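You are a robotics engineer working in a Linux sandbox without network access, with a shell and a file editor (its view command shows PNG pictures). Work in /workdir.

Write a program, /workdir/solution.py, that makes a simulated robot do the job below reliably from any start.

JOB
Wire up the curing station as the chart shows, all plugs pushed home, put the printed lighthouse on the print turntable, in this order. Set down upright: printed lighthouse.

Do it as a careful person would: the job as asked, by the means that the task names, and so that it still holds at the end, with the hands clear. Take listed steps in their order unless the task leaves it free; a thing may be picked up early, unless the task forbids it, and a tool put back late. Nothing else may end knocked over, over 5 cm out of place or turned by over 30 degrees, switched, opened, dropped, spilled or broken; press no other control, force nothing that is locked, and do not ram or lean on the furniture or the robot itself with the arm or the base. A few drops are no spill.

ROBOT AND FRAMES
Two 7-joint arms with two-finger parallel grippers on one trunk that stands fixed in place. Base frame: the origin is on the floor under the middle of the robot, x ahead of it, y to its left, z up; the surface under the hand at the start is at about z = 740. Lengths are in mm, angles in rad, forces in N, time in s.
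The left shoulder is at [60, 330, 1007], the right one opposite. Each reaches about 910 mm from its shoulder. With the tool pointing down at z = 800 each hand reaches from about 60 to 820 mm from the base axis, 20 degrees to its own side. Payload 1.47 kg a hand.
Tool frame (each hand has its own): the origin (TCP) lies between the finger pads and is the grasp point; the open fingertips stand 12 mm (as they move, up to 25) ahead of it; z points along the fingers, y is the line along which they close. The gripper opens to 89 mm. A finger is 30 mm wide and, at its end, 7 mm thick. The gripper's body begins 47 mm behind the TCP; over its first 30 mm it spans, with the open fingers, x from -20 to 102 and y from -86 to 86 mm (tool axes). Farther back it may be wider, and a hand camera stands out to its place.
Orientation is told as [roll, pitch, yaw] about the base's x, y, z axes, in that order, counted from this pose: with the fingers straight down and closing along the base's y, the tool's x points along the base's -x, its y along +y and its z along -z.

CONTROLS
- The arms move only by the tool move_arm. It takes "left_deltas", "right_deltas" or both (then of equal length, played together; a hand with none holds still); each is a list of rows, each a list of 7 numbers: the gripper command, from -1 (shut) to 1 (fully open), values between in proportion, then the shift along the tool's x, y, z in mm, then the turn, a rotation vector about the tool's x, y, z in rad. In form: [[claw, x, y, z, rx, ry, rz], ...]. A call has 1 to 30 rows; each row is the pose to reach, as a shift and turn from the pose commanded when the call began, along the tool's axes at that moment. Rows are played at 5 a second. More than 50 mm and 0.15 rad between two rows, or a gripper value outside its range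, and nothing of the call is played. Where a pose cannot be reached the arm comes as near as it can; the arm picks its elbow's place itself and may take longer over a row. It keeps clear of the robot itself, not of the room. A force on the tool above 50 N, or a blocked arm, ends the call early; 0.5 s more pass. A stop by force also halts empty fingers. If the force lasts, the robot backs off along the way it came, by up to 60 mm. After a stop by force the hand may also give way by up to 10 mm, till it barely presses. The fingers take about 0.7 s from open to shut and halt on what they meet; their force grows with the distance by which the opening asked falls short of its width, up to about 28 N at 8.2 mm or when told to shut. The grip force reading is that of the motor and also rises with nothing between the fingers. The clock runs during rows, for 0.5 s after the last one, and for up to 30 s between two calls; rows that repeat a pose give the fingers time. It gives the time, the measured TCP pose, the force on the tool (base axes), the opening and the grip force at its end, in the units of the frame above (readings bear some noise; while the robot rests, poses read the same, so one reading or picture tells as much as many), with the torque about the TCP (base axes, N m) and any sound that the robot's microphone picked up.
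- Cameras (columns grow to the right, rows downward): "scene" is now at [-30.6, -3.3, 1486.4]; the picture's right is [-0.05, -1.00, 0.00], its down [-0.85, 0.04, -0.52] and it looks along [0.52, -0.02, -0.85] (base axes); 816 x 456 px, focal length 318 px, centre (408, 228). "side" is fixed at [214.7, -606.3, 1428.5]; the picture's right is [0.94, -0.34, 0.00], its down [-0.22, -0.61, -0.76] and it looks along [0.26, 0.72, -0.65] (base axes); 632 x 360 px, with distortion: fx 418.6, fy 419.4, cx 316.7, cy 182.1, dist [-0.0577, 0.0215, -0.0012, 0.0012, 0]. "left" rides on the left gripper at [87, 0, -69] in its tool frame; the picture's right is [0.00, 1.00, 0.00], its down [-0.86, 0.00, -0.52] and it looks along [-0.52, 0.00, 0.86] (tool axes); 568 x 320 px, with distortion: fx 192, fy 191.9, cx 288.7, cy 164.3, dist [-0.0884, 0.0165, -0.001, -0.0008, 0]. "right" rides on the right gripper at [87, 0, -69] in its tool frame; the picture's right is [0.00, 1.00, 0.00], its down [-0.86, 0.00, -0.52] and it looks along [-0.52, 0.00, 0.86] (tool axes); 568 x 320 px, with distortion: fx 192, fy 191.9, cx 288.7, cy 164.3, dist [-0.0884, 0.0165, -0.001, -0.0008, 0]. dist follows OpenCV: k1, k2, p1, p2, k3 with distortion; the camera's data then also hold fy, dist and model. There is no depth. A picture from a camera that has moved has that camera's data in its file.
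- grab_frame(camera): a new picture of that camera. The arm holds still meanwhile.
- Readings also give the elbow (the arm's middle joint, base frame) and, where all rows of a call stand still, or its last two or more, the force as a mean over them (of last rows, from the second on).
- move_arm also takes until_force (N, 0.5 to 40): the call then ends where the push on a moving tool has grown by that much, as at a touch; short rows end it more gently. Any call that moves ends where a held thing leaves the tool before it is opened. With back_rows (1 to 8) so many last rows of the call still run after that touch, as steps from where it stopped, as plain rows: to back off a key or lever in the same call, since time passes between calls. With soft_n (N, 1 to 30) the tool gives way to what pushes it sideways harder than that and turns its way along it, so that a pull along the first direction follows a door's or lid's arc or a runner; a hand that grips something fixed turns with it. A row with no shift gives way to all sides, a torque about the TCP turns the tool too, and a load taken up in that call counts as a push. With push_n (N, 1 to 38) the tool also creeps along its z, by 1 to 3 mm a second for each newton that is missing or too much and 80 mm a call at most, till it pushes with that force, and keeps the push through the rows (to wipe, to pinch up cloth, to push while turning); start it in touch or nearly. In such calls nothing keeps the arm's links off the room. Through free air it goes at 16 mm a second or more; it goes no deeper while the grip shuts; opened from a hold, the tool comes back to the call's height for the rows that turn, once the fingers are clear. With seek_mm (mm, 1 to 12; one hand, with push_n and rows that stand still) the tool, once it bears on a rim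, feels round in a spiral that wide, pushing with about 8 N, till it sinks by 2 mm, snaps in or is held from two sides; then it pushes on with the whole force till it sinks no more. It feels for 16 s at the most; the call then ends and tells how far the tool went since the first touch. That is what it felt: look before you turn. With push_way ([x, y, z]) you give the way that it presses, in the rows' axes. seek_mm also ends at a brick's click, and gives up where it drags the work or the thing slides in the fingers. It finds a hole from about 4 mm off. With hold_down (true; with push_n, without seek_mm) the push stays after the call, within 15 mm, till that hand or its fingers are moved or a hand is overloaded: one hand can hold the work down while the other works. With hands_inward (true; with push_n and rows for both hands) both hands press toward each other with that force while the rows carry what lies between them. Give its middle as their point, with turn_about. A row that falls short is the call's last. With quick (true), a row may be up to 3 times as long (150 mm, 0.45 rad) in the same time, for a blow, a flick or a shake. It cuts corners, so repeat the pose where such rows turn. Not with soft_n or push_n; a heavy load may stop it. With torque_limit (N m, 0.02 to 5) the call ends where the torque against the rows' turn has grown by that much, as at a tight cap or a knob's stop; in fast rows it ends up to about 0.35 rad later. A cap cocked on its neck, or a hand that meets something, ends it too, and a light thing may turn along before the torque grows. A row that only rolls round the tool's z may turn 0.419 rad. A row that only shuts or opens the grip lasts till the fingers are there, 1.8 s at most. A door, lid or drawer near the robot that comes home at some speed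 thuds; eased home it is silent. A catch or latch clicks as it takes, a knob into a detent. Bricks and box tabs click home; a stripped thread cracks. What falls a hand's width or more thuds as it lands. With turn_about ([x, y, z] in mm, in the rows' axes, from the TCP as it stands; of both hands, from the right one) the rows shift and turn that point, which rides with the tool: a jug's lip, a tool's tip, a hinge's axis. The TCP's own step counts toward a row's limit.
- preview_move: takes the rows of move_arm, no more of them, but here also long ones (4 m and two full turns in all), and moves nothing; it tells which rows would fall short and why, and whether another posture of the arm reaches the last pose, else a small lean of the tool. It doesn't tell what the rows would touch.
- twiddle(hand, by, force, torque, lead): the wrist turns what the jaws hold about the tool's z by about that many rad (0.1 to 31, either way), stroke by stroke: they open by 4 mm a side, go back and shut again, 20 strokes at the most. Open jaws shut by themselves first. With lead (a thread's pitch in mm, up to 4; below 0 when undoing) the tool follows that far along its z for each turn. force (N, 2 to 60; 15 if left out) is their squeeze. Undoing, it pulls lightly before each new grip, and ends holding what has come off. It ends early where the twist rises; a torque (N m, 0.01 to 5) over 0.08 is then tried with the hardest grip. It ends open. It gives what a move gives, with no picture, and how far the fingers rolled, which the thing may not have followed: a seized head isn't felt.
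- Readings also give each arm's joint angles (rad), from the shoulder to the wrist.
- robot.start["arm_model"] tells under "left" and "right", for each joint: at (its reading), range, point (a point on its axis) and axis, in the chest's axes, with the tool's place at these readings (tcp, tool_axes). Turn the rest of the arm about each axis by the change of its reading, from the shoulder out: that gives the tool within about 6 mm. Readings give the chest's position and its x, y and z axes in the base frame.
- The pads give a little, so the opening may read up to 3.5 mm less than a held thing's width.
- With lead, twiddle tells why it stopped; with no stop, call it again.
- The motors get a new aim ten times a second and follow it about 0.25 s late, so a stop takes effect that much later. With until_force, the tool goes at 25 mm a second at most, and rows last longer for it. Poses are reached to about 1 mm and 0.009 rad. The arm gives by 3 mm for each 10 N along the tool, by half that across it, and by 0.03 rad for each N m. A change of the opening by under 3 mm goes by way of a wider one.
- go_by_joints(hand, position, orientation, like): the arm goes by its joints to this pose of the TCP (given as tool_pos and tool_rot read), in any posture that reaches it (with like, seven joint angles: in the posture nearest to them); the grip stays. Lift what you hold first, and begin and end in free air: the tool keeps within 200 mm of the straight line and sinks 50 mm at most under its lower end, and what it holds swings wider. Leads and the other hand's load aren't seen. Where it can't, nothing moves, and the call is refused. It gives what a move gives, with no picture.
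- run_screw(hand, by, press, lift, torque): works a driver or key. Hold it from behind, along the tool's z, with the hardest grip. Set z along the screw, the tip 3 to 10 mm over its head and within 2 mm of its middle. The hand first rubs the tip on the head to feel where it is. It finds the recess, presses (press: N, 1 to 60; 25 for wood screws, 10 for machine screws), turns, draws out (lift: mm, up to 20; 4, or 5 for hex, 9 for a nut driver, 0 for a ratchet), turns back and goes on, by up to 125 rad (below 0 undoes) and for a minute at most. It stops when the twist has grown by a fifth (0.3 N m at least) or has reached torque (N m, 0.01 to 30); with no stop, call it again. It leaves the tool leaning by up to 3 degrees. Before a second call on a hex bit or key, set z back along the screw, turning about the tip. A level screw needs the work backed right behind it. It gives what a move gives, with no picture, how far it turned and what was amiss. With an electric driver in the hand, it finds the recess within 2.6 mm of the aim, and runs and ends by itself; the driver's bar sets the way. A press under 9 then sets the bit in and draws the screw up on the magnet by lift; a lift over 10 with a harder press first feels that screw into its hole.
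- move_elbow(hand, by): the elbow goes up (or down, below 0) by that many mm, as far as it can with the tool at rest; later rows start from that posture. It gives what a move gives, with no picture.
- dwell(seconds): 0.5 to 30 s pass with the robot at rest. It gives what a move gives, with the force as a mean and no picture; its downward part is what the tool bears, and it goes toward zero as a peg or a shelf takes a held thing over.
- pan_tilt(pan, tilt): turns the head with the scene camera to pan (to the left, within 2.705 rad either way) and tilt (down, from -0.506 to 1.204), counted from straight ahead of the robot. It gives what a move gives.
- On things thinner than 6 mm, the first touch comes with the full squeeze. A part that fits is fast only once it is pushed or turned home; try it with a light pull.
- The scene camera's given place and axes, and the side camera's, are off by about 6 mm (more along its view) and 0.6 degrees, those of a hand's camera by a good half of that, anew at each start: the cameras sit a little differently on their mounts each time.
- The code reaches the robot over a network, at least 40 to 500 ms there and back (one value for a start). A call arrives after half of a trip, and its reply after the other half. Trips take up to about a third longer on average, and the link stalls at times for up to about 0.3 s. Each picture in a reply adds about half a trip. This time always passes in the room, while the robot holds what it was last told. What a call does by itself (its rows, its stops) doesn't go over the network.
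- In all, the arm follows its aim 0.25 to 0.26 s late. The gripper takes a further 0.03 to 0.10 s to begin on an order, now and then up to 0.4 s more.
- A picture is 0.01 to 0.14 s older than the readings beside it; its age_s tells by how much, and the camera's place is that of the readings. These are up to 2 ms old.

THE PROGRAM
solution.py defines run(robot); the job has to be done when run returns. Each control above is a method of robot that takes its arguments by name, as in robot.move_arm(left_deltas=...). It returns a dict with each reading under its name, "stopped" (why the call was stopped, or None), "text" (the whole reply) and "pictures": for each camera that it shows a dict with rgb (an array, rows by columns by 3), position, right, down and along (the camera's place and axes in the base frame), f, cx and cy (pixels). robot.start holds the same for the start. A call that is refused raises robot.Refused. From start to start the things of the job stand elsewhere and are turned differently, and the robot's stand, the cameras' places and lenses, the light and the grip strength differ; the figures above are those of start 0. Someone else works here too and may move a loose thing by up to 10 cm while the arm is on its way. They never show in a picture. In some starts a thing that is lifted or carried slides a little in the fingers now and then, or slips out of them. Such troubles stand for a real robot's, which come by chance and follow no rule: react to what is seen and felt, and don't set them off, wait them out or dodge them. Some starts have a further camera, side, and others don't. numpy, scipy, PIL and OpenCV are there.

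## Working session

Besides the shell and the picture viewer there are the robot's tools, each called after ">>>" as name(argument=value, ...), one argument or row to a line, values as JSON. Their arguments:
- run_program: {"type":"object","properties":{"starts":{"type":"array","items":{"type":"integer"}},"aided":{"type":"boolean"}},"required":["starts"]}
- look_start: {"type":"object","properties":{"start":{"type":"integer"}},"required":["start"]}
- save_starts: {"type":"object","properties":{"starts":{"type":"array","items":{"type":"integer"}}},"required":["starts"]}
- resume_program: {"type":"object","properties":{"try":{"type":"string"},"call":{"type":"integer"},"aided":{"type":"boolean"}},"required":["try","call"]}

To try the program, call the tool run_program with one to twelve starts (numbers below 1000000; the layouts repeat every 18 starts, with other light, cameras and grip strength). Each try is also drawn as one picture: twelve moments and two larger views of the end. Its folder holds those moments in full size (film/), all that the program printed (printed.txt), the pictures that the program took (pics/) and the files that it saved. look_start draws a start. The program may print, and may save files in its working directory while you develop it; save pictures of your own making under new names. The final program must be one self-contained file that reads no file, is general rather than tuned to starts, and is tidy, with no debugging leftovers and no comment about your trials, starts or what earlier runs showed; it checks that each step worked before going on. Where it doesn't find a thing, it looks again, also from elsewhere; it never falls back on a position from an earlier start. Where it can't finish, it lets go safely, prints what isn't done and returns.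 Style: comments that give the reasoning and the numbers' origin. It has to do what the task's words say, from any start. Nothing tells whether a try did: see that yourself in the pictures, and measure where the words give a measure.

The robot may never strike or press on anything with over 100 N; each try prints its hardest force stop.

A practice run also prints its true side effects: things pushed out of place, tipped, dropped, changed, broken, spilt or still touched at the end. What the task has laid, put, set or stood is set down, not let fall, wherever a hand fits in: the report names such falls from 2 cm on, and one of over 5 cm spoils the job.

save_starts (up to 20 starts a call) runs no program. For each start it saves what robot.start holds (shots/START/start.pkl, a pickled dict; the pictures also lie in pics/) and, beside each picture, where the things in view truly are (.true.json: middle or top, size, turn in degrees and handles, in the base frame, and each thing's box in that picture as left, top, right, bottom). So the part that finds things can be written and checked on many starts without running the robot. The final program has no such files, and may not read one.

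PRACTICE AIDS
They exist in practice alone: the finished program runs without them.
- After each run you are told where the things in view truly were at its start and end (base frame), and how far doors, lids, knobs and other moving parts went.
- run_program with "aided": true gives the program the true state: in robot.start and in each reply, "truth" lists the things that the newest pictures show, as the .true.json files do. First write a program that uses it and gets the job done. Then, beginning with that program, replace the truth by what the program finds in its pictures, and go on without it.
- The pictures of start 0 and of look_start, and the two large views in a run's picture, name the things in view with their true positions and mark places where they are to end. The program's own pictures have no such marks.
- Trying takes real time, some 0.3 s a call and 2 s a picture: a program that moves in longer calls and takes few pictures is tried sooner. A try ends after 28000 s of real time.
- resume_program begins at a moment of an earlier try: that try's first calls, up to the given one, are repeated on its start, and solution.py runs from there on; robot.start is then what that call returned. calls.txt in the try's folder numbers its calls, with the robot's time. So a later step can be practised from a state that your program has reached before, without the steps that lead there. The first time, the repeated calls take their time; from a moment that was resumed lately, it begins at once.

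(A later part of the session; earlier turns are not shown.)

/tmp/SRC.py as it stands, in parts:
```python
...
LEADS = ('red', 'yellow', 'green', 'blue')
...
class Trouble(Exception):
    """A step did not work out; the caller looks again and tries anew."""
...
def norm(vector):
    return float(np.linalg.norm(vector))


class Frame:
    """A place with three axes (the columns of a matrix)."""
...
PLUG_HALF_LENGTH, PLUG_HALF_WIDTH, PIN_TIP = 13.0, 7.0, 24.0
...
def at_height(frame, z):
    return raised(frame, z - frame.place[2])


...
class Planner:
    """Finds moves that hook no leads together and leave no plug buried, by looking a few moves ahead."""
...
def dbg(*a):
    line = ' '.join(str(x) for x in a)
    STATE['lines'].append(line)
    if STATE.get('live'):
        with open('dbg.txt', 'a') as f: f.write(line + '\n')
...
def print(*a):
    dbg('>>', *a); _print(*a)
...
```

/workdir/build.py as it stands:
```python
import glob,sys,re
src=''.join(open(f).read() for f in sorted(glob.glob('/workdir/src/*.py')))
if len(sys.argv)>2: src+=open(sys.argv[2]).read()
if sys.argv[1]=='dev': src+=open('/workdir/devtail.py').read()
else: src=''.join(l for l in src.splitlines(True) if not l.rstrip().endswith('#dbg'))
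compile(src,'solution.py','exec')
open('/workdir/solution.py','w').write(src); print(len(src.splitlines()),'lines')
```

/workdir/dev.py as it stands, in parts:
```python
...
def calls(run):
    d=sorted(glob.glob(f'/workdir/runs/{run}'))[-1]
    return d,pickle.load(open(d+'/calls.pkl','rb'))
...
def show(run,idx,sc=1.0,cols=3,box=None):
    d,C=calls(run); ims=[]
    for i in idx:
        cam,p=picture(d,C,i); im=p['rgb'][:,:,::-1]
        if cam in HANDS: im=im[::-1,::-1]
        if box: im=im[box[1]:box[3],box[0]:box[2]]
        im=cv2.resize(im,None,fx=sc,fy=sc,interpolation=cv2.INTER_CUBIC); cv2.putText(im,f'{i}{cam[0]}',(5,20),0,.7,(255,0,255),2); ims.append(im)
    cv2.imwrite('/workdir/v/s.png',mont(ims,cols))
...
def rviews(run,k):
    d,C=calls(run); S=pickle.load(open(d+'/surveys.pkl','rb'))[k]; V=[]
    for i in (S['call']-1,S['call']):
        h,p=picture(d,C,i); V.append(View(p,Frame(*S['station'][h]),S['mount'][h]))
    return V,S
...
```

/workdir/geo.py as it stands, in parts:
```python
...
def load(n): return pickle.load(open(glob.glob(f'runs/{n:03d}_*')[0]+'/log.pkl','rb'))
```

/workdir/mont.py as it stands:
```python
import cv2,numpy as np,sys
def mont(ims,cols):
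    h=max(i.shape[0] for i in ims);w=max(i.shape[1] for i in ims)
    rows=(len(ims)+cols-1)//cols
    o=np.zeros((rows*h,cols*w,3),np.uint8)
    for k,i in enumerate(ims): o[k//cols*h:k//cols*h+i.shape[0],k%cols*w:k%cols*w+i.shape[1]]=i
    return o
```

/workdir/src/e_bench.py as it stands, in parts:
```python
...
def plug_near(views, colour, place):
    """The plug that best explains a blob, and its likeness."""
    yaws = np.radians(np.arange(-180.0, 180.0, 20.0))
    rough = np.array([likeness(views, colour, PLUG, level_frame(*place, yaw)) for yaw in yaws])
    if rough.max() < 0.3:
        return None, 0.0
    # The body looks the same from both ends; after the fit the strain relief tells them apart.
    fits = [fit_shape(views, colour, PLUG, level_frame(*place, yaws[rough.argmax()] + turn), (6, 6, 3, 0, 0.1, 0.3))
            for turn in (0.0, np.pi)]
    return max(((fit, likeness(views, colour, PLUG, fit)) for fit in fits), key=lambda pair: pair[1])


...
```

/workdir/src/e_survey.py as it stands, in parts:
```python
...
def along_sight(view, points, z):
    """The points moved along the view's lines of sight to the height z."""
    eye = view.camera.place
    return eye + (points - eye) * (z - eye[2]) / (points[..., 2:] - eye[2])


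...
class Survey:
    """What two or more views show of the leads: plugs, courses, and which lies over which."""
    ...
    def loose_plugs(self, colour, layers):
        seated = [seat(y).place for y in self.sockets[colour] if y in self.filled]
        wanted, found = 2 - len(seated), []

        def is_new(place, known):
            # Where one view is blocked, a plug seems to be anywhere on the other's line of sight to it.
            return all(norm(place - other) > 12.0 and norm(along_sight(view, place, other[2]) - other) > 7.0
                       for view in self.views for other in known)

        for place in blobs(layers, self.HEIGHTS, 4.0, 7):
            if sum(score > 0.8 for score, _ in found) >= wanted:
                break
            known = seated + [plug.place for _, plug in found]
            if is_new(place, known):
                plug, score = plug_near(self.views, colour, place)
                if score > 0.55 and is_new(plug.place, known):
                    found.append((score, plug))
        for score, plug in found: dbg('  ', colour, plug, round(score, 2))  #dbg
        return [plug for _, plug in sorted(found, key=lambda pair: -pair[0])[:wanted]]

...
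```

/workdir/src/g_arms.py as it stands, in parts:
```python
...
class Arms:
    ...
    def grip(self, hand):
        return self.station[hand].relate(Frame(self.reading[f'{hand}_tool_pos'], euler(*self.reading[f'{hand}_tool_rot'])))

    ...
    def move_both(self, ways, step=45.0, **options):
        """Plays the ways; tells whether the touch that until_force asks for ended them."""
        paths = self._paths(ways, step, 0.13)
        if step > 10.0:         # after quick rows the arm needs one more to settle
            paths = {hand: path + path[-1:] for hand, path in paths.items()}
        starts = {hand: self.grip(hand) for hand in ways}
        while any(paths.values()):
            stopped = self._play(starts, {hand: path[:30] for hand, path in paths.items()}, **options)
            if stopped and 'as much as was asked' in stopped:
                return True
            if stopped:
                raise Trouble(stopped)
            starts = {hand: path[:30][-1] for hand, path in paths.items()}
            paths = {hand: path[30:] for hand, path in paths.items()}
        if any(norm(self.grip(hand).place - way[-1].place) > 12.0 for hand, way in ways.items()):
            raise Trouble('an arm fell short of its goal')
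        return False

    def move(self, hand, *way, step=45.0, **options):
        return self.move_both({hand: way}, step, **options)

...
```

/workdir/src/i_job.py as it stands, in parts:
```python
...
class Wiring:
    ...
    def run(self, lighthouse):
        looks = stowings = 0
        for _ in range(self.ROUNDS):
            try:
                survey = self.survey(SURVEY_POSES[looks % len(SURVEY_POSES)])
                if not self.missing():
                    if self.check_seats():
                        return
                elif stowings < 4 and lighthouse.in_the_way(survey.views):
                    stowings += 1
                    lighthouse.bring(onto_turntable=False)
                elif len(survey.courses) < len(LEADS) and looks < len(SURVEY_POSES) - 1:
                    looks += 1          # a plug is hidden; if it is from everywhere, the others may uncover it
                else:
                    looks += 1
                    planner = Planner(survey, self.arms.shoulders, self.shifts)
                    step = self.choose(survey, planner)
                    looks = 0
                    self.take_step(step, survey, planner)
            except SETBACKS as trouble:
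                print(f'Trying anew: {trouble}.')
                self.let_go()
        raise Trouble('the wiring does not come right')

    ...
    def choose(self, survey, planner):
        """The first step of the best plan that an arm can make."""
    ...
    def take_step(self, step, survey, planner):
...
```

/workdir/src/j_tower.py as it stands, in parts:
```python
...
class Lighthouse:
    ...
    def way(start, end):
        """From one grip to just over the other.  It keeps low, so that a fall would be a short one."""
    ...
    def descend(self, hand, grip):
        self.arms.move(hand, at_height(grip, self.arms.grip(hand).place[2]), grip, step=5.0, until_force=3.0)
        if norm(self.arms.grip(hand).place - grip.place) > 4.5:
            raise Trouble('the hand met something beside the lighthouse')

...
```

```bash
cd /workdir; ls runs | tail -30; cat brief.py; cat devtail.py; d=$(ls -d runs/019*208*); ls $d; python3 brief.py $(basename $d) 205 245 2>&1 | cut -c1-220 | head -120
```

```text
016_start6
016_start8
017_start109
017_start117
017_start118
017_start119
017_start120
017_start121
017_start122
017_start123
017_start124
017_start125
018_start117
018_start118
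018_start120
018_start121
018_start123
018_start124
019_start200
019_start202
019_start204
019_start207
019_start208
019_start209
019_start210
019_start211
019_start212
019_start213
019_start214
019_start215
import sys,re,glob
# python3 brief.py RUN [from [to]]  -- steps with call numbers
d=sorted(glob.glob(f'/workdir/runs/{sys.argv[1]}'))[-1]
lo,hi=(list(map(int,sys.argv[2:]))+[0,99999][len(sys.argv)-2:])
n=0; prev=''
for l in open(d+'/dbg.txt').read().splitlines():
    m=re.match(r'\s+#(\d+)',l)
    if m:
        n=int(m.group(1))
        if lo<=n<=hi and ('thud' in l or 'above 50' in l or 'exceed' in l): print(l.strip()[:200])
        continue
    if not lo<=n<=hi: continue
    if l.startswith('      TRUE'):
        if prev.startswith('SURVEY'):
            print('   T',re.sub(r'\.\d','',l[11:]).replace(' r0)',')').replace(' r-0)',')'))
    elif l.startswith(('STEP','>>','SURVEY','   home','   grasp','   SEEK','   seat','   tower')) or "Error" in l or l.startswith("   plan"): print(n,re.sub(r'\.0\b','',l)[:170])
    prev=l


# ================= development only
import pickle as _pickle, time as _time, traceback as _tb
Frame.__repr__ = lambda f: '(%.1f %.1f %.1f y%.0f r%.0f)' % (*f.place, np.degrees(f.yaw), np.degrees(f.rise))
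Wiring.ROUNDS = 24
STATE = {'truth': None, 'lines': []}
def dbg(*a):
    line = ' '.join(str(x) for x in a)
    STATE['lines'].append(line)
    if STATE.get('live'):
        with open('dbg.txt', 'a') as f: f.write(line + '\n')
def dbg_move(arms, ways, options):
    r = arms.reading
    h = list(ways)[0]
    dbg('     #%d t%.0f' % (STATE.get('calls', 0), r['clock']), h[0], 'to', ways[h][-1], '->', arms.grip(h), 'F', r[h + '_wrist_force'], 'gap', r[h + '_finger_gap'],
        {k: v for k, v in options.items() if k != 'push_way'} or '', (r['stopped'] or '')[:75].replace('the force on the tool changed by as much as was ask', 'TOUCH'),
        {k: v for k, v in r.items() if not k.startswith(('left_', 'right_', 'chest', 'head', 'text', 'truth', 'pictures', 'clock', 'stopped', 'left joints', 'right joints', 'stops'))} or '')
def true_frame(t):
    s = STATE['station']
    if 'plug' in t['name']:
        return s.relate(Frame(t['centre'], euler(0, np.radians(t['tilt'] - 90), np.radians(t['yaw'] + 90))))
    return s.relate(Frame(t['centre'], euler(0, np.radians(t['tilt'] - 90), np.radians(t['yaw']))))
def dbg_truth(arms, what='plug', hand=None):
    if not STATE['truth']: return
    STATE.setdefault('station', arms.station['right'])
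    out = []
    for t in STATE['truth']:
        if what in t['name'] and 'lead' not in t['name'] and ('plug' in t['name'] or what == 'lighthouse'):
            f = true_frame(t)
            if hand:
                f = arms.grip(hand).relate(f)
                if norm(f.place) > 50: continue
            out.append(t['name'][0] + repr(f))
    dbg('      TRUE', *out)
def _short(m): return m.colour[0] + 'LR'[m.end] + ('' if m.goal.seated else '(%d,%d)' % (m.goal.place.real, m.goal.place.imag)) + ('^(%d,%d)' % (m.landing.place.real, m.landing.place.imag) if m.landing else '')
def dbg_plan(beam):
    for total, spent, moves, _ in beam[:1]: dbg('   plan %.1f' % total, *map(_short, moves))
def dbg_survey(arms, survey):
    dbg('SURVEY filled', sorted(survey.filled), 'under', {a[0] + b[0]: [int(s) for s in m] for (a, b), m in survey.below.items() if m.size}); dbg_truth(arms)
    STATE.setdefault('surveys', []).append(dict(call=STATE.get('calls'), courses=survey.courses, below={k: (m,) for k, m in survey.below.items()},
        plugs={c: [(p.place, p.axes) for p in ps] for c, ps in survey.plugs.items()}, filled=survey.filled, sockets=survey.sockets,
        station={h: (f.place, f.axes) for h, f in arms.station.items()}, mount=arms.mount))
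    _pickle.dump(STATE['surveys'], open('surveys.pkl', 'wb'))
def dbg_step(step, planner, survey):
    m = step.move; cost, after = planner.after(planner.start, m)
    dbg('STEP', step.hand, _short(m), step.plug, 'cost %.1f+%.1f' % (cost, step.cost), 'covered', survey.covered_at(m.colour).round(), 'BACKWARDS' * step.backwards)
    STATE['surveys'][-1].update(move=_short(m), colour=m.colour, foretold=after.lays[m.colour].course, full=tuple(m[:2]) + (tuple(m.goal), m.landing and tuple(m.landing)))
    _pickle.dump(STATE['surveys'], open('surveys.pkl', 'wb'))
class _Proxy:
    def __init__(s, robot):
        s._r = robot; s.start = robot.start; s.Refused = robot.Refused; s.log = [('start', {}, robot.start)]
    def save(s):
        slim = [(n, kw, {k: ({c: {a: b for a, b in q.items() if a != 'rgb'} for c, q in v.items()} if k == 'pictures' else v) for k, v in r.items()}) for n, kw, r in s.log]
        _pickle.dump(slim, open('calls.pkl', 'wb'))
    def __getattr__(s, name):
        def call(**kw):
            STATE['calls'] = STATE.get('calls', 0) + 1
            r = getattr(s._r, name)(**kw)
            if name == 'grab_frame':
                old = STATE['truth'] if s.log[-1][0] == 'grab_frame' and STATE['truth'] else []
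                STATE['truth'] = r.get('truth') and r['truth'] + [t for t in old if all(t['name'] != u['name'] or t.get('centre') != u.get('centre') for u in r['truth'])]
                dbg('     #%d PIC' % STATE['calls'], kw['camera'])
            s.log.append((name, kw, r))
            if name == 'grab_frame' or STATE['calls'] % 10 == 0 or 'cannot go on' in str(r.get('stopped')): s.save()
            return r
        return call
_run, _print = run, print
def print(*a):
    dbg('>>', *a); _print(*a)
def run(robot):
    STATE['live'] = True
    p = _Proxy(robot); t0 = _time.process_time(); w0 = _time.time()
    try:
        _run(p)
    except Exception:
        dbg(_tb.format_exc()); _print(_tb.format_exc()[-900:])
    finally:
        _print('cpu %.0f s, wall %s +%.0f' % (_time.process_time() - t0, _time.strftime('%M:%S', _time.gmtime(w0)), _time.time() - w0))
        p.save()
calls.pkl
calls.txt
dbg.txt
film
film.png
pics
printed.txt
solution.py
surveys.pkl
208    home True depth -0.4
215 SURVEY filled [-69, -23, 69, 170, 290] under {'rb': [23]}
   T r(-13 289 36 y-0) r(-15 68 35 y-0 r-2) g(-239 -138 7 y21) g(-234 -218 8 y-0 r2) b(-13 169 36 y-0 r1) b(-14 -23 36 y-0) y(-14 -69 36 y-0) y(-70 -151 7 y-11)
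215    tower [((-202.6 389.6 -0 y0 r90), 0.93)]
215    plan 4 yR gR gL
215 STEP right yR (-94.5 -119.6 33.7 y-17 r-6) cost 1+0.2 covered [] 
218 >> Trying anew: the yellow plug is no longer where it was.
223 SURVEY filled [-69, -23, 69, 170, 290] under {'rb': [23]}
   T r(-13 289 36 y-0) r(-15 68 35 y-0 r-2) g(-239 -138 7 y21) g(-234 -218 8 y-0 r2) b(-13 169 36 y-0 r1) b(-14 -23 36 y-0) y(-14 -69 36 y-0) y(-70 -151 7 y-11)
223    tower [((-202.3 389.8 -0 y0 r90), 0.94)]
223    plan 4.6 gL^(-235,-120) yR gR
223 STEP left gL^(-235,-120) (-238.1 -137.5 7.2 y21 r-0) cost 2.3+0.1 covered [] 
226    grasp 0 24 (-8 -0 20.7 y-0 r7) covered False
234 >> The green lead is caught.
244 SURVEY filled [-69, -23, 69, 170, 290] under {'rb': [23]}
   T r(-13 289 36 y-0) r(-15 68 35 y-0 r-2) g(-239 -137 7 y15) g(-226 -217 7 y-10 r1) b(-13 169 36 y-0 r1) b(-14 -23 36 y-0) y(-14 -69 36 y-0) y(-70 -151 7 y-11)
244    tower [((-202.6 389.3 -0 y0 r90), 0.93)]
244    plan 3.9 yR gR gL
244 STEP right yR (-70.1 -150.7 7.1 y-11 r1) cost 1+0.1 covered [] 
```

```bash
cd /workdir; grep -n -A45 '#223 ' runs/019_start208/dbg.txt | cut -c1-330 | sed -n 1,60p; python3 - <<'E'
import pickle
L=pickle.load(open('/workdir/runs/019_start208/calls.pkl','rb'))
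for i in range(218,240):
    n,kw,r=L[i]
    print(i,n,r.get('left_joint angles'),len(kw.get('left_deltas',[])), [k for k in r if 'reach' in k or 'short' in k])
print(L[233][2]['text'][:900])
E
```

```text
425:     #223 PIC right
426-   yellow (-94.0 -119.5 33.7 y-17 r-6) 0.86
427-   green (-238.1 -137.5 7.2 y21 r-0) 0.94
428-   green (-233.4 -218.4 7.2 y-2 r-3) 0.93
429-      cross red blue [-141.  124.    7.] -5.4 -1.0
430-SURVEY filled [-69.0, -23.0, 69.0, 170.0, 290.0] under {'rb': [23]}
431-      TRUE r(-13.9 289.2 36.4 y-0 r0) r(-15.0 68.2 35.4 y-0 r-2) g(-239.0 -138.8 7.4 y21 r0) g(-234.0 -218.8 8.4 y-0 r2) b(-13.9 169.2 36.4 y-0 r1) b(-14.0 -23.8 36.4 y-0 r0) y(-14.0 -69.8 36.4 y-0 r0) y(-70.0 -151.8 7.4 y-11 r0)
432-   tower [((-202.3 389.8 -0.0 y0 r90), 0.94)]
433-   option yellow 1 0.35 grasp 0.1 tries [('right', False)]
434-   option yellow 1 0.12 grasp 0.0 tries [('right', False)]
435-   option green 0 0.12 grasp 0.0 tries []
436-   option green 1 0.12 grasp 0.0 tries []
437-   plan 4.6 gL^(-235,-120) yR gR
438-   preview every row is in reach
439-STEP left gL^(-235,-120) (-238.1 -137.5 7.2 y21 r-0) cost 2.3+0.1 covered [] 
440-     #225 t563 l to (-245.4 -140.3 82.9 y21 r7) -> (-246.0 -139.0 79.6 y21 r7) F [0.8, -0.6, -0.4] gap 24.0   
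441-     #226 PIC left
442-   3 views (-238.6 -137.5 6.9 y21 r-0)
443-      TRUE g(-239.0 -138.8 7.4 y21 r0) g(-234.0 -218.8 8.4 y-0 r2)
444-   grasp 0.0 24.0 (-8.0 -0.0 20.7 y-0 r7) covered False
445-     #227 t565 l to (-246.8 -140.6 51.7 y22 r7) -> (-245.0 -142.7 53.4 y22 r7) F [0.0, -1.1, 0.0] gap 24.0   
446-     #228 t567 l to (-246.8 -140.6 27.7 y22 r7) -> (-247.7 -140.6 27.4 y22 r7) F [-0.1, 0.1, -0.3] gap 24.0 {'until_force': 4.0}  
447-     #229 PIC left
448-   before closing (-240.5 -138.1 7.0 y21 r0) 0.85 miss (-0.3 -0.3 0.0 y-1 r0)
449-     #230 t568 l to (-247.7 -140.6 27.4 y22 r7) -> (-247.6 -140.5 27.6 y22 r7) F [-0.5, 0.1, 0.2] gap 14.3   
450-     #231 t569 l to (-247.6 -140.5 27.6 y22 r7) -> (-247.6 -140.5 27.6 y22 r7) F [-0.3, 0.4, 1.3] gap 14.3   
451-     #232 t570 l to (-247.6 -140.5 51.6 y22 r7) -> (-247.9 -140.0 51.9 y22 r7) F [0.2, -0.3, -0.8] gap 14.3   
452-     #233 t580 l to (-207.1 -121.5 417.2 y0 r28) -> (-225.2 -178.3 270.2 y11 r13) F [0.1, -1.7, -0.3] gap 14.3 {'until_force': 4.0}  {'left hand out of reach, approached as far as the arm can': 'row 11 (row 11: joint 1 at its end (1 is at the shoulder); short by 22.0 mm and 0.07 rad)'}
453-     #234 t595 l to (-59.5 23.0 56.4 y0 r7) -> (-241.0 -37.3 32.4 y11 r-8) F [0.7, 0.6, 0.5] gap 14.3 {'until_force': 4.0} stopped in row 16 (left hand): the force on the tool changed by as much as  
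454->> The green lead is caught.
455-     #235 t598 l to (-246.8 -140.6 49.7 y22 r7) -> (-248.4 -139.7 48.4 y22 r7) F [0.5, -0.1, -0.2] gap 14.3   
456-     #236 t600 l to (-246.8 -140.6 24.7 y22 r7) -> (-247.4 -141.2 27.3 y22 r7) F [1.0, 0.4, 1.1] gap 14.3 {'until_force': 3.0} stopped in row 6 (left hand): the force on the tool changed by as much as w 
457-     #237 t601 l to (-247.4 -141.2 27.3 y22 r7) -> (-247.4 -141.2 27.3 y22 r7) F [-1.5, 0.1, -1.0] gap 45.0   
458-     #238 t603 l to (-247.4 -141.2 72.3 y22 r7) -> (-246.8 -140.5 72.9 y22 r7) F [0.7, -1.0, -0.6] gap 45.1   
459-     #239 t604 l to (-246.8 -140.5 72.9 y22 r7) -> (-246.8 -140.5 72.9 y22 r7) F [0.0, 0.0, 1.0] gap 8.1   
460-     #240 t605 l to (-246.8 -140.5 140.0 y22 r7) -> (-247.5 -140.8 139.8 y22 r7) F [0.2, 0.0, -0.5] gap 8.1   
461-     #241 t607 l to (-200.0 120.0 175.0 y0 r0) -> (-199.3 119.2 175.4 y0 r-0) F [0.7, 0.4, -0.4] gap 0.0   
462-     #242 t610 r to (-200.0 -120.0 175.0 y0 r0) -> (-199.6 -120.0 176.8 y0 r-0) F [0.4, -0.6, 0.3] gap 0.0   
463-     #243 PIC left
464-     #244 PIC right
465-   yellow (-70.1 -150.7 7.1 y-11 r1) 0.89
466-   green (-238.4 -136.3 7.5 y15 r1) 0.95
467-   green (-225.3 -216.9 6.9 y-11 r-1) 0.93
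468-      cross red blue [-142.  124.    8.] -4.2 -0.87
469-SURVEY filled [-69.0, -23.0, 69.0, 170.0, 290.0] under {'rb': [23]}
470-      TRUE r(-13.9 289.2 36.4 y-0 r0) r(-15.0 68.2 35.4 y-0 r-2) g(-239.0 -137.8 7.4 y15 r0) g(-226.0 -217.8 7.4 y-10 r1) b(-13.9 169.2 36.4 y-0 r1) b(-14.0 -23.8 36.4 y-0 r0) y(-14.0 -69.8 36.4 y-0 r0) y(-70.0 -151.8 7.4 y-11 r0)
218 grab_frame None 0 []
219 move_arm [1.164, -1.244, -0.723, 2.325, -0.714, 1.873, -2.501] 0 []
220 move_arm [1.164, -1.244, -0.723, 2.325, -0.714, 1.873, -2.501] 0 []
221 move_arm [1.836, -0.791, -1.276, 2.316, -0.803, 1.241, -2.138] 8 []
222 grab_frame None 0 []
223 grab_frame None 0 []
224 preview_move None 22 ['every row is in reach']
225 move_arm [3.063, -0.709, -2.0, 1.997, -0.932, 1.014, -1.236] 10 []
226 grab_frame None 0 []
227 move_arm [3.06, -0.845, -1.974, 1.974, -1.075, 1.059, -1.141] 4 []
228 move_arm [3.065, -0.915, -1.988, 1.983, -1.161, 1.054, -1.093] 7 []
229 grab_frame None 0 []
230 move_arm [3.058, -0.915, -1.986, 1.99, -1.166, 1.044, -1.091] 1 []
231 move_arm [3.058, -0.915, -1.986, 1.99, -1.166, 1.044, -1.091] 1 []
232 move_arm [3.03, -0.88, -1.934, 1.988, -1.117, 1.086, -1.117] 4 []
233 move_arm [3.063, -0.815, -1.567, 1.606, -1.035, 1.574, -1.417] 30 ['left hand out of reach, approached as far as the arm can']
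234 move_arm [2.566, -1.178, -1.73, 2.154, -1.166, 1.211, -1.494] 24 []
235 move_arm [2.974, -1.04, -1.819, 1.976, -1.25, 1.218, -1.068] 13 []
236 move_arm [3.002, -1.065, -1.866, 1.97, -1.293, 1.192, -1.045] 6 []
237 move_arm [3.002, -1.065, -1.866, 1.97, -1.293, 1.192, -1.045] 1 []
238 move_arm [2.958, -1.007, -1.775, 1.969, -1.21, 1.251, -1.086] 4 []
239 move_arm [2.958, -1.007, -1.775, 1.967, -1.21, 1.251, -1.086] 1 []
clock: 580.2
left_tool_pos: [407.8, -112.7, 1011.0]
left_tool_rot: [-0.009, -0.222, 0.202]
left_wrist_force: [0.1, -1.7, -0.3]
left_wrist_torque: [-0.02, 0.01, 0.01]
left_finger_gap: 14.3
left_grip_force: 26.4
left_joint angles: [3.063, -0.815, -1.567, 1.606, -1.035, 1.574, -1.417]
left_elbow: [276.9, 294.9, 1208.7]
left hand out of reach, approached as far as the arm can: row 11 (row 11: joint 1 at its end (1 is at the shoulder); short by 22.0 mm and 0.07 rad)
right_tool_pos: [330.0, -400.2, 1049.5]
right_tool_rot: [-0.002, 0.003, 0.004]
right_wrist_force: [-0.3, 0.3, 0.0]
right_wrist_torque: [0.01, 0.02, 0.02]
right_finger_gap: 0.0
right_grip_force: 22.5
right_joint angles: [1.004, -1.108, -0.709, 2.337, -0.634, 1.756, -2.639]
right_elbow: [-43.9, -554.1, 1171.1]
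left joints allow a turn about the tool's z of: [1.571, -4.538]
chest position: [-0.1, 0.2, 1006.9]
chest axes: [[1.0, 0.0, 
```

```bash
cd /workdir; grep -H 'out of reach' runs/01[6-9]*/dbg.txt | sed 's/hand out of reach, approached as far as the arm can//; s/runs\///; s/dbg.txt//' | cut -c1-290 | head -40; python3 - <<'E'
import pickle,glob,numpy as np
for d in sorted(glob.glob('/workdir/runs/019*')):
    L=pickle.load(open(d+'/calls.pkl','rb'))
    out=[]
    for h in('left','right'):
        J=np.array([r[h+'_joint angles'] for n,kw,r in L if h+'_joint angles' in r])
        out.append((J[:,0].min().round(2),J[:,0].max().round(2),int((J[:,0]>2.9).sum())))
    print(d[-8:],[tuple(map(float,o)) for o in out], sum(n=='go_by_joints' for n,_,_ in L), len(L), L[-1][2].get('clock'))
E
```

```text
016_start6/:     #342 t803 r to (-50.0 -230.0 105.0 y0 r7) -> (-51.0 -215.2 139.5 y-1 r7) F [0.3, 0.5, 0.1] gap 0.0   {'right ': 'row 5 (row 5: joint 3, 7 at its end (1 is at the shoulder); short by 14.0 mm and 0.017 rad)'}
016_start6/:     #355 t820 r to (-50.0 -230.0 105.0 y0 r7) -> (-49.8 -213.9 141.2 y-1 r7) F [0.5, 1.1, 0.5] gap 0.0   {'right ': 'row 5 (row 5: joint 3, 7 at its end (1 is at the shoulder); short by 14.0 mm and 0.017 rad)'}
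016_start6/:     #368 t837 r to (-50.0 -230.0 105.0 y0 r7) -> (-48.8 -214.4 140.9 y-0 r7) F [0.2, -0.1, -0.1] gap 0.0   {'right ': 'row 5 (row 5: joint 3, 7 at its end (1 is at the shoulder); short by 14.0 mm and 0.017 rad)'}
016_start6/:     #381 t854 r to (-50.0 -230.0 105.0 y0 r7) -> (-49.5 -216.0 139.5 y-1 r7) F [0.0, 0.5, 0.1] gap 0.0   {'right ': 'row 5 (row 5: joint 3, 7 at its end (1 is at the shoulder); short by 14.0 mm and 0.017 rad)'}
016_start6/:     #394 t871 r to (-50.0 -230.0 105.0 y0 r7) -> (-48.7 -210.5 141.0 y-0 r7) F [-0.2, 0.2, -0.1] gap 0.0   {'right ': 'row 5 (row 5: joint 3, 7 at its end (1 is at the shoulder); short by 20.0 mm and 0.017 rad)'}
016_start6/:     #407 t888 r to (-50.0 -230.0 105.0 y0 r7) -> (-49.9 -217.5 139.1 y-1 r7) F [0.1, -0.3, 0.6] gap 0.0   {'right ': 'row 5 (row 5: joint 3, 7 at its end (1 is at the shoulder); short by 14.0 mm and 0.017 rad)'}
016_start6/:     #420 t905 r to (-50.0 -230.0 105.0 y0 r7) -> (-50.2 -215.1 140.1 y-1 r7) F [0.6, -0.3, -0.3] gap 0.0   {'right ': 'row 5 (row 5: joint 3, 7 at its end (1 is at the shoulder); short by 14.0 mm and 0.017 rad)'}
016_start6/:     #433 t922 r to (-50.0 -230.0 105.0 y0 r7) -> (-50.6 -214.8 142.2 y-1 r7) F [0.7, 0.1, -0.5] gap 0.0   {'right ': 'row 5 (row 5: joint 3, 7 at its end (1 is at the shoulder); short by 15.0 mm and 0.017 rad)'}
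016_start6/:     #446 t940 r to (-50.0 -230.0 105.0 y0 r7) -> (-50.5 -215.7 141.4 y-1 r7) F [1.6, -0.4, -0.3] gap 0.0   {'right ': 'row 5 (row 5: joint 3, 7 at its end (1 is at the shoulder); short by 14.0 mm and 0.017 rad)'}
016_start6/:     #459 t957 r to (-50.0 -230.0 105.0 y0 r7) -> (-50.9 -214.6 139.7 y-0 r7) F [0.8, 0.3, 0.5] gap 0.0   {'right ': 'row 5 (row 5: joint 3, 7 at its end (1 is at the shoulder); short by 15.0 mm and 0.017 rad)'}
016_start6/:     #472 t974 r to (-50.0 -230.0 105.0 y0 r7) -> (-52.9 -216.3 139.8 y-1 r7) F [-0.2, -0.2, -0.4] gap 0.0   {'right ': 'row 5 (row 5: joint 3, 7 at its end (1 is at the shoulder); short by 14.0 mm and 0.017 rad)'}
017_start117/:     #323 t767 l to (42.5 -170.0 141.0 y0 r7) -> (-21.9 -167.3 141.8 y0 r7) F [-1.0, 0.4, -0.1] gap 26.4   {'left ': 'row 17 (row 17: joint 1 at its end (1 is at the shoulder); short by 14.0 mm and 0.0 rad)'}
017_start118/:     #488 t1070 l to (42.5 -170.0 141.0 y-35 r17) -> (-5.7 -168.3 139.5 y-35 r17) F [-0.1, 0.4, -0.2] gap 26.4   {'left ': 'row 18 (row 18: joint 1 at its end (1 is at the shoulder); short by 15.0 mm and 0.0 rad)'}
017_start118/:     #491 t1075 l to (-6.4 -168.5 175.9 y-35 r17) -> (-5.3 -165.0 163.5 y-35 r17) F [0.2, -0.1, 0.1] gap 48.0   {'left ': 'row 4 (row 4: joint 1 at its end (1 is at the shoulder); short by 14.0 mm and 0.0 rad)'}
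017_start120/:     #301 t780 l to (42.5 -170.0 141.0 y0 r7) -> (-23.1 -168.3 143.2 y0 r7) F [-0.5, -0.1, -1.1] gap 26.4   {'left ': 'row 17 (row 17: joint 1 at its end (1 is at the shoulder); short by 16.0 mm and 0.0 rad)'}
017_start123/:     #310 t756 l to (42.5 -170.0 141.0 y0 r7) -> (-23.7 -168.0 143.7 y1 r7) F [0.1, -0.8, -0.9] gap 26.1   {'left ': 'row 17 (row 17: joint 1 at its end (1 is at the shoulder); short by 16.0 mm and 0.0 rad)'}
017_start125/:     #144 t468 r to (-176.0 105.3 441.9 y0 r30) -> (-202.9 170.5 312.0 y-1 r18) F [0.1, 0.6, 0.0] gap 14.2 {'until_force': 4.0}  {'right ': 'row 14 (row 14: joint 1 at its end (1 is at the shoulder); short by 12.0 mm and 0.017 rad)'}
018_start121/:     #31 t60 l to (-252.0 338.0 67.0 y11 r32) -> (-244.1 318.0 67.0 y19 r23) F [-0.5, -0.3, -0.5] gap 26.3   {'left ': 'row 20 (row 20: joint 4 at its end (1 is at the shoulder); short by 12.0 mm and 0.105 rad)'}
018_start123/:     #64 t120 l to (-276.0 214.0 67.0 y6 r32) -> (-275.6 176.0 67.0 y20 r17) F [-0.6, 0.3, -0.5] gap 26.3   {'left ': 'row 18 (row 18: joint 4 at its end (1 is at the shoulder); short by 9.0 mm and 0.087 rad)'}
018_start124/:     #8 t14 l to (-110.0 -20.0 160.0 y-11 r-0) -> (-107.8 -14.8 160.3 y-10 r0) F [1.0, 0.4, -0.3] gap 0.1   {'left ': 'row 6 (row 6: joint 1 at its end (1 is at the shoulder); short by 4.0 mm and 0.017 rad)'}
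019_start200/:     #8 t15 l to (-110.0 -20.0 160.0 y-11 r-0) -> (-107.7 -16.5 158.8 y-11 r0) F [-0.5, 0.3, 0.3] gap 0.0   {'left ': 'row 7 (row 7: joint 1 at its end (1 is at the shoulder); short by 5.0 mm and 0.017 rad)'}
019_start208/:     #233 t580 l to (-207.1 -121.5 417.2 y0 r28) -> (-225.2 -178.3 270.2 y11 r13) F [0.1, -1.7, -0.3] gap 14.3 {'until_force': 4.0}  {'left ': 'row 11 (row 11: joint 1 at its end (1 is at the shoulder); short by 22.0 mm and 0.07 rad)'}
start200 [(0.84, 3.06, 22.0), (-2.3, 3.04, 30.0)] 1 390 916.3
start202 [(0.44, 2.72, 0.0), (-2.32, 1.65, 0.0)] 1 362 831.8
start204 [(-0.88, 1.14, 0.0), (-1.95, 2.91, 3.0)] 1 340 819.3
start207 [(0.68, 2.83, 0.0), (-0.09, 1.26, 0.0)] 2 412 927.1
start208 [(0.64, 3.06, 19.0), (-2.01, 2.85, 0.0)] 3 382 844.6
start209 [(0.45, 1.25, 0.0), (-0.02, 2.62, 0.0)] 1 363 761.7
start210 [(-1.47, 3.03, 6.0), (0.04, 1.24, 0.0)] 4 394 869.4
start211 [(0.05, 1.12, 0.0), (0.15, 2.89, 0.0)] 2 380 931.5
start212 [(0.76, 2.8, 0.0), (0.09, 2.78, 0.0)] 1 339 812.2
start213 [(0.48, 2.68, 0.0), (-1.94, 1.19, 0.0)] 1 333 818.6
start214 [(-2.33, 1.78, 0.0), (-2.32, 2.91, 1.0)] 2 329 672.2
start215 [(0.56, 2.62, 0.0), (0.05, 2.61, 0.0)] 1 349 795.5
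```

```bash
cd /workdir; python3 - <<'E'
import pickle,glob,re,numpy as np
E=[]
for d in sorted(glob.glob('/workdir/runs/01[79]*')):
    L=pickle.load(open(d+'/calls.pkl','rb'))
    for l in open(d+'/dbg.txt'):
        m=re.match(r'\s+#(\d+) t\d+ (\w) to \((\S+) (\S+) (\S+) .*?\) -> \((\S+) (\S+) (\S+) ',l)
        if not m or 'stopped' in l or 'out of reach' in l or 'push_n' in l: continue
        v=np.array(list(map(float,m.groups()[2:]))); n=int(m.group(1))
        kw=L[n][1]; rows=len(kw.get('left_deltas') or kw.get('right_deltas') or [])
        E.append((np.linalg.norm(v[:3]-v[3:]),rows,d[-12:],n))
E.sort(reverse=True); print(len(E)); print(E[:10]); print([e for e in E if e[1]==30][:8], sum(e[1]==30 for e in E))
E
```

```text
5167
[(np.float64(11.676472069936203), 4, '017_start118', 362), (np.float64(6.544463308782469), 11, '019_start210', 125), (np.float64(6.087692502089769), 1, '019_start210', 165), (np.float64(6.0876925020897685), 12, '019_start211', 304), (np.float64(5.933801479658706), 6, '019_start210', 326), (np.float64(5.9312730505347755), 8, '019_start211', 353), (np.float64(5.8906705900092575), 7, '019_start210', 333), (np.float64(5.860034129593446), 7, '019_start211', 209), (np.float64(5.6868268832451765), 7, '017_start124', 200), (np.float64(5.623166367803817), 1, '019_start209', 265)]
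[(np.float64(4.042276586281531), 30, '017_start119', 164), (np.float64(4.039801975344828), 30, '019_start212', 75), (np.float64(3.9824615503479475), 30, '019_start210', 84), (np.float64(3.695943722515193), 30, '019_start211', 55), (np.float64(3.6249137920783654), 30, '017_start109', 76), (np.float64(3.5777087639996887), 30, '017_start124', 188), (np.float64(3.546829570193626), 30, '017_start120', 77), (np.float64(3.44963766213208), 30, '019_start211', 110)] 106
```

```bash
cd /workdir; cat dev.py | head -70; python3 -c "
from dev import *
show('019_start208',[222,223],2,1)"
```

```text
import glob,pickle,json,time,os,sys
_src=''.join(open(f).read() for f in sorted(glob.glob('/workdir/src/*.py')))+open('/workdir/devtail.py').read()
open('/tmp/SRC.py','w').write(_src); exec(compile(_src,'/tmp/SRC.py','exec')); print=_print
np.set_printoptions(suppress=True,precision=2,linewidth=170)
from mont import mont
def ld(n): return pickle.load(open(sorted(glob.glob(f'/workdir/runs/{n}'))[-1]+'/log.pkl','rb'))
def outline(view,shape,frame,im,sc,off=(0,0),col=(0,255,255)):
    for part in shape.parts:
        c=view.project(frame.outer(part)); h=cv2.convexHull(c.astype(np.float32)).reshape(-1,2)
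        cv2.polylines(im,[np.round(((h-off)+.5)*sc*16-8).astype(np.int32)],True,col,1,cv2.LINE_AA,4)
def crop(view,shape,frame,half=40,sc=4,others=()):
    c=np.round(view.project(frame.place)).astype(int)-half
    big=cv2.copyMakeBorder(view.rgb[:,:,::-1],400,400,400,400,0)
    c=np.clip(c,-390,[800,600])
    im=cv2.resize(big[c[1]+400:c[1]+400+2*half,c[0]+400:c[0]+400+2*half],None,fx=sc,fy=sc,interpolation=cv2.INTER_CUBIC)
    for o in others: outline(view,shape,o,im,sc,c,(255,0,255))
    outline(view,shape,frame,im,sc,c); return np.ascontiguousarray(im[::-1,::-1])
def calls(run):
    d=sorted(glob.glob(f'/workdir/runs/{run}'))[-1]
    return d,pickle.load(open(d+'/calls.pkl','rb'))
def picture(d,C,i):
    (cam,p),=C[i][2]['pictures'].items()
    files=sorted((f for f in glob.glob(f'{d}/pics/*.png') if not os.path.basename(f).startswith('000')),key=lambda f:int(os.path.basename(f).split('_')[0]))
    order=[k for k,c in enumerate(C) if k and c[2].get('pictures')]
    f=files[len(files)-len(order)+order.index(i)]; assert cam in f,(f,cam)
    return cam,dict(p,rgb=cv2.imread(f)[:,:,::-1].copy())
def show(run,idx,sc=1.0,cols=3,box=None):
    d,C=calls(run); ims=[]
    for i in idx:
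        cam,p=picture(d,C,i); im=p['rgb'][:,:,::-1]
        if cam in HANDS: im=im[::-1,::-1]
        if box: im=im[box[1]:box[3],box[0]:box[2]]
        im=cv2.resize(im,None,fx=sc,fy=sc,interpolation=cv2.INTER_CUBIC); cv2.putText(im,f'{i}{cam[0]}',(5,20),0,.7,(255,0,255),2); ims.append(im)
    cv2.imwrite('/workdir/v/s.png',mont(ims,cols))
def lviews(n):
    D=pickle.load(open(f'/workdir/runs/011_start{n}/views.pkl','rb'))
    st={h:Frame(*D['station'][h]) for h in HANDS}
    return [View(p,st[h],D['mount'][h]) for h,p,t in D['shots']],D,st
def topview(v,x0,x1,y0,y1,k,z=3.):
    P=grid([0,0,z],[1,0,0],np.arange(x1,x0,-k),[0,1,0],np.arange(y1,y0,-k))
    return np.clip(v.at_points(v.balanced,P,how=cv2.INTER_CUBIC)[:,:,::-1]*190,0,255).astype(np.uint8).copy()
BGR={'red':(0,0,160),'yellow':(0,140,200),'green':(0,110,0),'blue':(160,0,0)}
def rviews(run,k):
    d,C=calls(run); S=pickle.load(open(d+'/surveys.pkl','rb'))[k]; V=[]
    for i in (S['call']-1,S['call']):
        h,p=picture(d,C,i); V.append(View(p,Frame(*S['station'][h]),S['mount'][h]))
    return V,S
def story(run,ks=None,k=2.0,cols=4,box=(-350,0,-340,420)):
    d,C=calls(run); A=pickle.load(open(d+'/surveys.pkl','rb')); out=[]
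    px=lambda z:np.round(np.stack([(box[3]-np.imag(z))/k,(box[1]-np.real(z))/k],-1)).astype(np.int32)
    for n in ks or range(len(A)):
        V,S=rviews(run,n); ims=[topview(v,*box,k,2.) for v in V]; h=int(box[3]/k)
        im=np.concatenate([ims[0][:,:h],ims[1][:,h:]],1); im=(im*.7+70).astype(np.uint8)
        for c,P in S['courses'].items(): cv2.polylines(im,[px(flat(P))],False,BGR[c],1,cv2.LINE_AA)
        for (a,b),m in S['below'].items():
            for s in m[0]: cv2.circle(im,tuple(px(flat(along(S['courses'][a],s)))),4,BGR[b],2)
        if n and 'foretold' in A[n-1]:
            for q in px(A[n-1]['foretold']): cv2.circle(im,tuple(q),1,(0,0,0),-1)
        cv2.putText(im,f"{n} #{S['call']} next {S.get('move','')} {'' if S.get('free',458)>457 else int(S['free'])}",(3,im.shape[0]-5),0,.5,(255,0,255),1); out.append(im)
    cv2.imwrite('/workdir/v/s.png',mont(out,cols))
```

View /workdir/v/s.png

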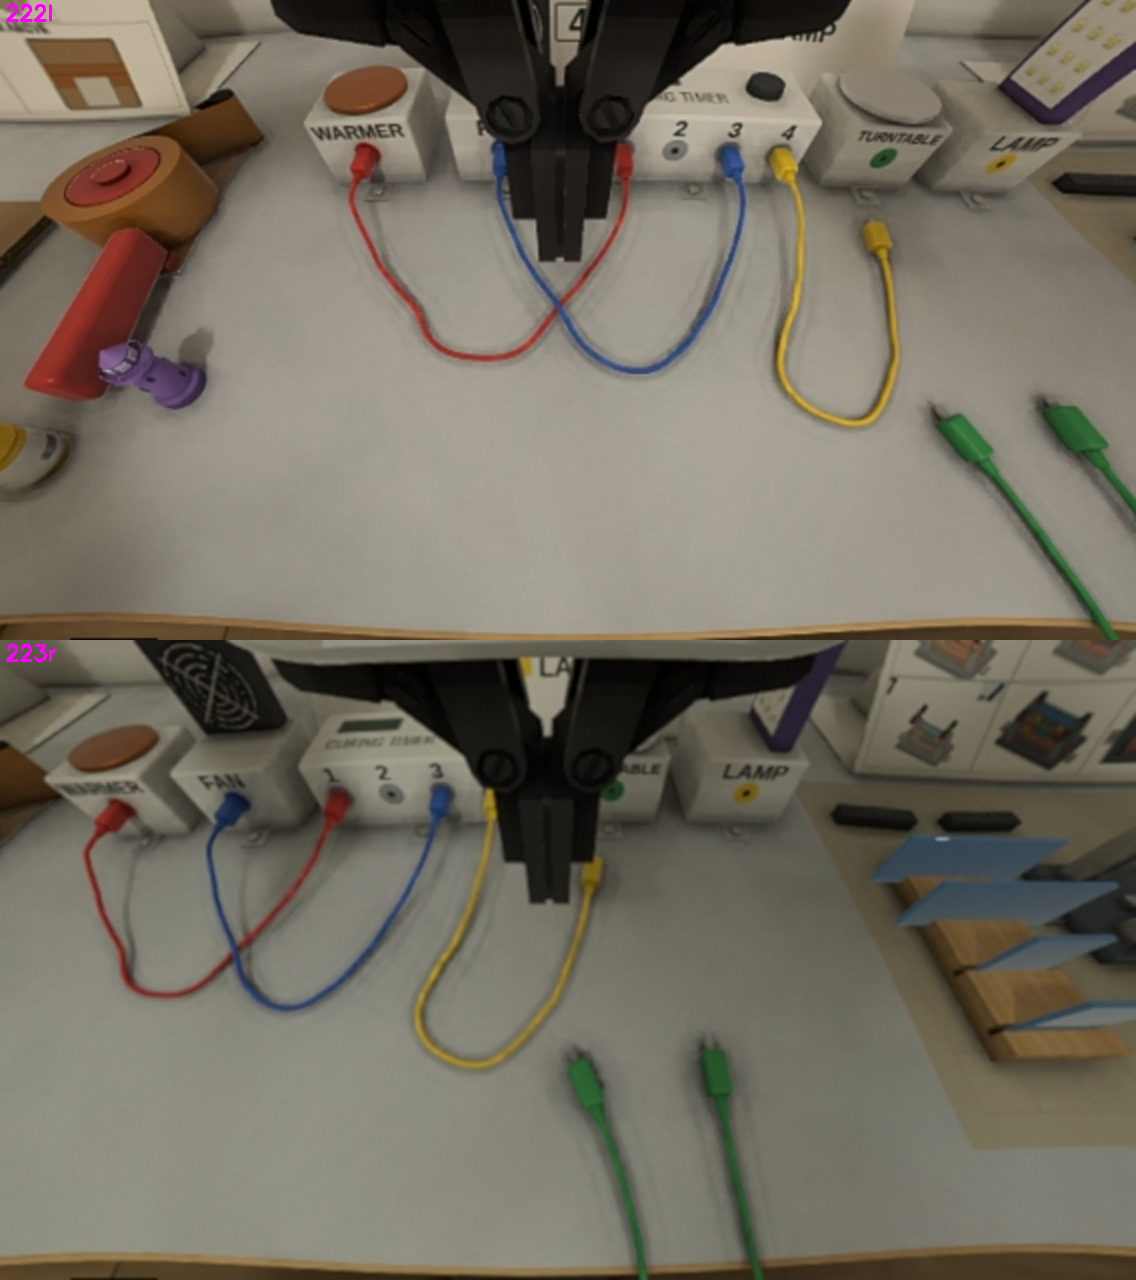

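```bash
cd /workdir; python3 - <<'E'
import re
def sub(f,a,b):
    s=open(f).read(); assert s.count(a)==1,(f,a,s.count(a)); open(f,'w').write(s.replace(a,b))
sub('src/g_arms.py','''            paths = {hand: path[30:] for hand, path in paths.items()}
        if any(norm(self.grip(hand).place - way[-1].place) > 12.0 for hand, way in ways.items()):
            raise Trouble('an arm fell short of its goal')
        return False''','''            paths = {hand: path[30:] for hand, path in paths.items()}
            if any(norm(self.grip(hand).place - start.place) > 12.0 for hand, start in starts.items()):
                raise Trouble('an arm fell short of its goal')
        return False''')
sub('src/j_tower.py','''        self.arms.move(hand, at_height(grip, self.arms.grip(hand).place[2]), grip, step=5.0, until_force=3.0)
        if norm(self.arms.grip(hand).place - grip.place) > 4.5:''','''        touched = self.arms.move(hand, at_height(grip, self.arms.grip(hand).place[2]), grip, step=5.0, until_force=3.0)
        if touched and norm(self.arms.grip(hand).place - grip.place) > 4.5:''')
sub('src/i_job.py','''                    looks += 1
                    planner = Planner(survey, self.arms.shoulders, self.shifts)
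                    step = self.choose(survey, planner)
                    looks = 0
                    self.take_step(step, survey, planner)
''','''                    looks += 1          # after a setback the next look is from elsewhere
                    planner = Planner(survey, self.arms.shoulders, self.shifts)
                    self.take_step(self.choose(survey, planner), survey, planner)
                    looks = 0
''')
sub('src/e_survey.py','''                plug, score = plug_near(self.views, colour, place)
                if score > 0.55''','''                # A plug that seems raised may as well lie farther off, on the bench.
                places = [place] + [along_sight(view, place, PLUG_HALF_WIDTH) for view in self.views if place[2] > 15.0]
                plug, score = max((plug_near(self.views, colour, start) for start in places),
                                  key=lambda fit: fit[1] - 0.005 * fit[0].place[2])
                if score > 0.55''')
sub('src/e_bench.py','''        return None, 0.0
''','''        return Frame(place), 0.0
''')
E
cat > t3.py <<'E'
from dev import *
import sys
bad=0;n=0
for d in sorted(glob.glob('/workdir/runs/'+sys.argv[1])):
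    run=os.path.basename(d)
    A=pickle.load(open(d+'/surveys.pkl','rb'))
    for k in range(len(A)):
        V,S=rviews(run,k)
        sv=Survey(V,S['sockets']); n+=1
        for c in LEADS:
            old=S['plugs'].get(c); new=sv.plugs.get(c)
            if (old is None)!=(new is None) or old is not None and max(min(norm(o[0]-p.place) for p in new) for o in old)>4:
                print(run,k,S['call'],c,'old',old and [o[0].round() for o in old],'new',new,flush=True)
print(n)
E
(timeout 560 python3 t3.py '019_start20*' > /tmp/a.txt 2>&1 &) ; timeout 560 python3 t3.py '019_start21*' > /tmp/b.txt 2>&1; sleep 5; cat /tmp/a.txt /tmp/b.txt
```

```text
019_start208 0 25 yellow old [array([-30., -87.,   7.]), array([-233., -409.,   40.])] new [(-29.7 -87.3 7.4 y-31 r4), (-62.7 -144.8 6.5 y-31 r3)]
019_start208 2 79 yellow old [array([-14., -69.,  36.]), array([ -93., -122.,   31.])] new [(-14.0 -69.0 35.8 y0 r0), (-71.1 -150.1 7.0 y-10 r1)]
019_start208 3 102 yellow old [array([-14., -69.,  36.]), array([ -91., -124.,   29.])] new [(-14.0 -69.0 35.8 y0 r0), (-70.5 -150.4 6.5 y-10 r1)]
019_start208 6 189 yellow old [array([-14., -69.,  36.]), array([ -92., -123.,   31.])] new [(-14.0 -69.0 35.8 y0 r0), (-70.8 -150.3 6.7 y-10 r1)]
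019_start208 7 215 yellow old [array([-14., -69.,  36.]), array([ -95., -120.,   34.])] new [(-14.0 -69.0 35.8 y0 r0), (-70.1 -150.8 6.8 y-10 r2)]
019_start208 8 223 yellow old [array([-14., -69.,  36.]), array([ -94., -119.,   34.])] new [(-14.0 -69.0 35.8 y0 r0), (-69.8 -150.8 6.9 y-11 r2)]
019_start213 0 25 yellow old [array([-47., -93.,   8.]), array([ -90., -127.,   31.])] new [(-47.4 -92.6 7.7 y-20 r3), (-68.9 -154.6 7.7 y-19 r2)]
019_start213 1 45 yellow old [array([-47., -93.,   8.]), array([ -90., -127.,   31.])] new [(-47.3 -92.8 7.6 y-20 r3), (-68.5 -154.9 7.3 y-19 r2)]
019_start213 2 76 yellow old [array([-14., -69.,  36.]), array([ -99., -124.,   37.])] new [(-14.0 -69.0 35.8 y0 r0), (-72.5 -158.2 7.4 y-14 r2)]
69
```

```bash
cd /workdir; cat /tmp/a.txt | tail -2; pgrep -f t3.py; python3 build.py dev; rm -rf old/src_020; cp -r src old/src_020
```

```text
019_start208 8 223 yellow old [array([-14., -69.,  36.]), array([ -94., -119.,   34.])] new [(-14.0 -69.0 35.8 y0 r0), (-69.8 -150.8 6.9 y-11 r2)]
72
1939 lines
```

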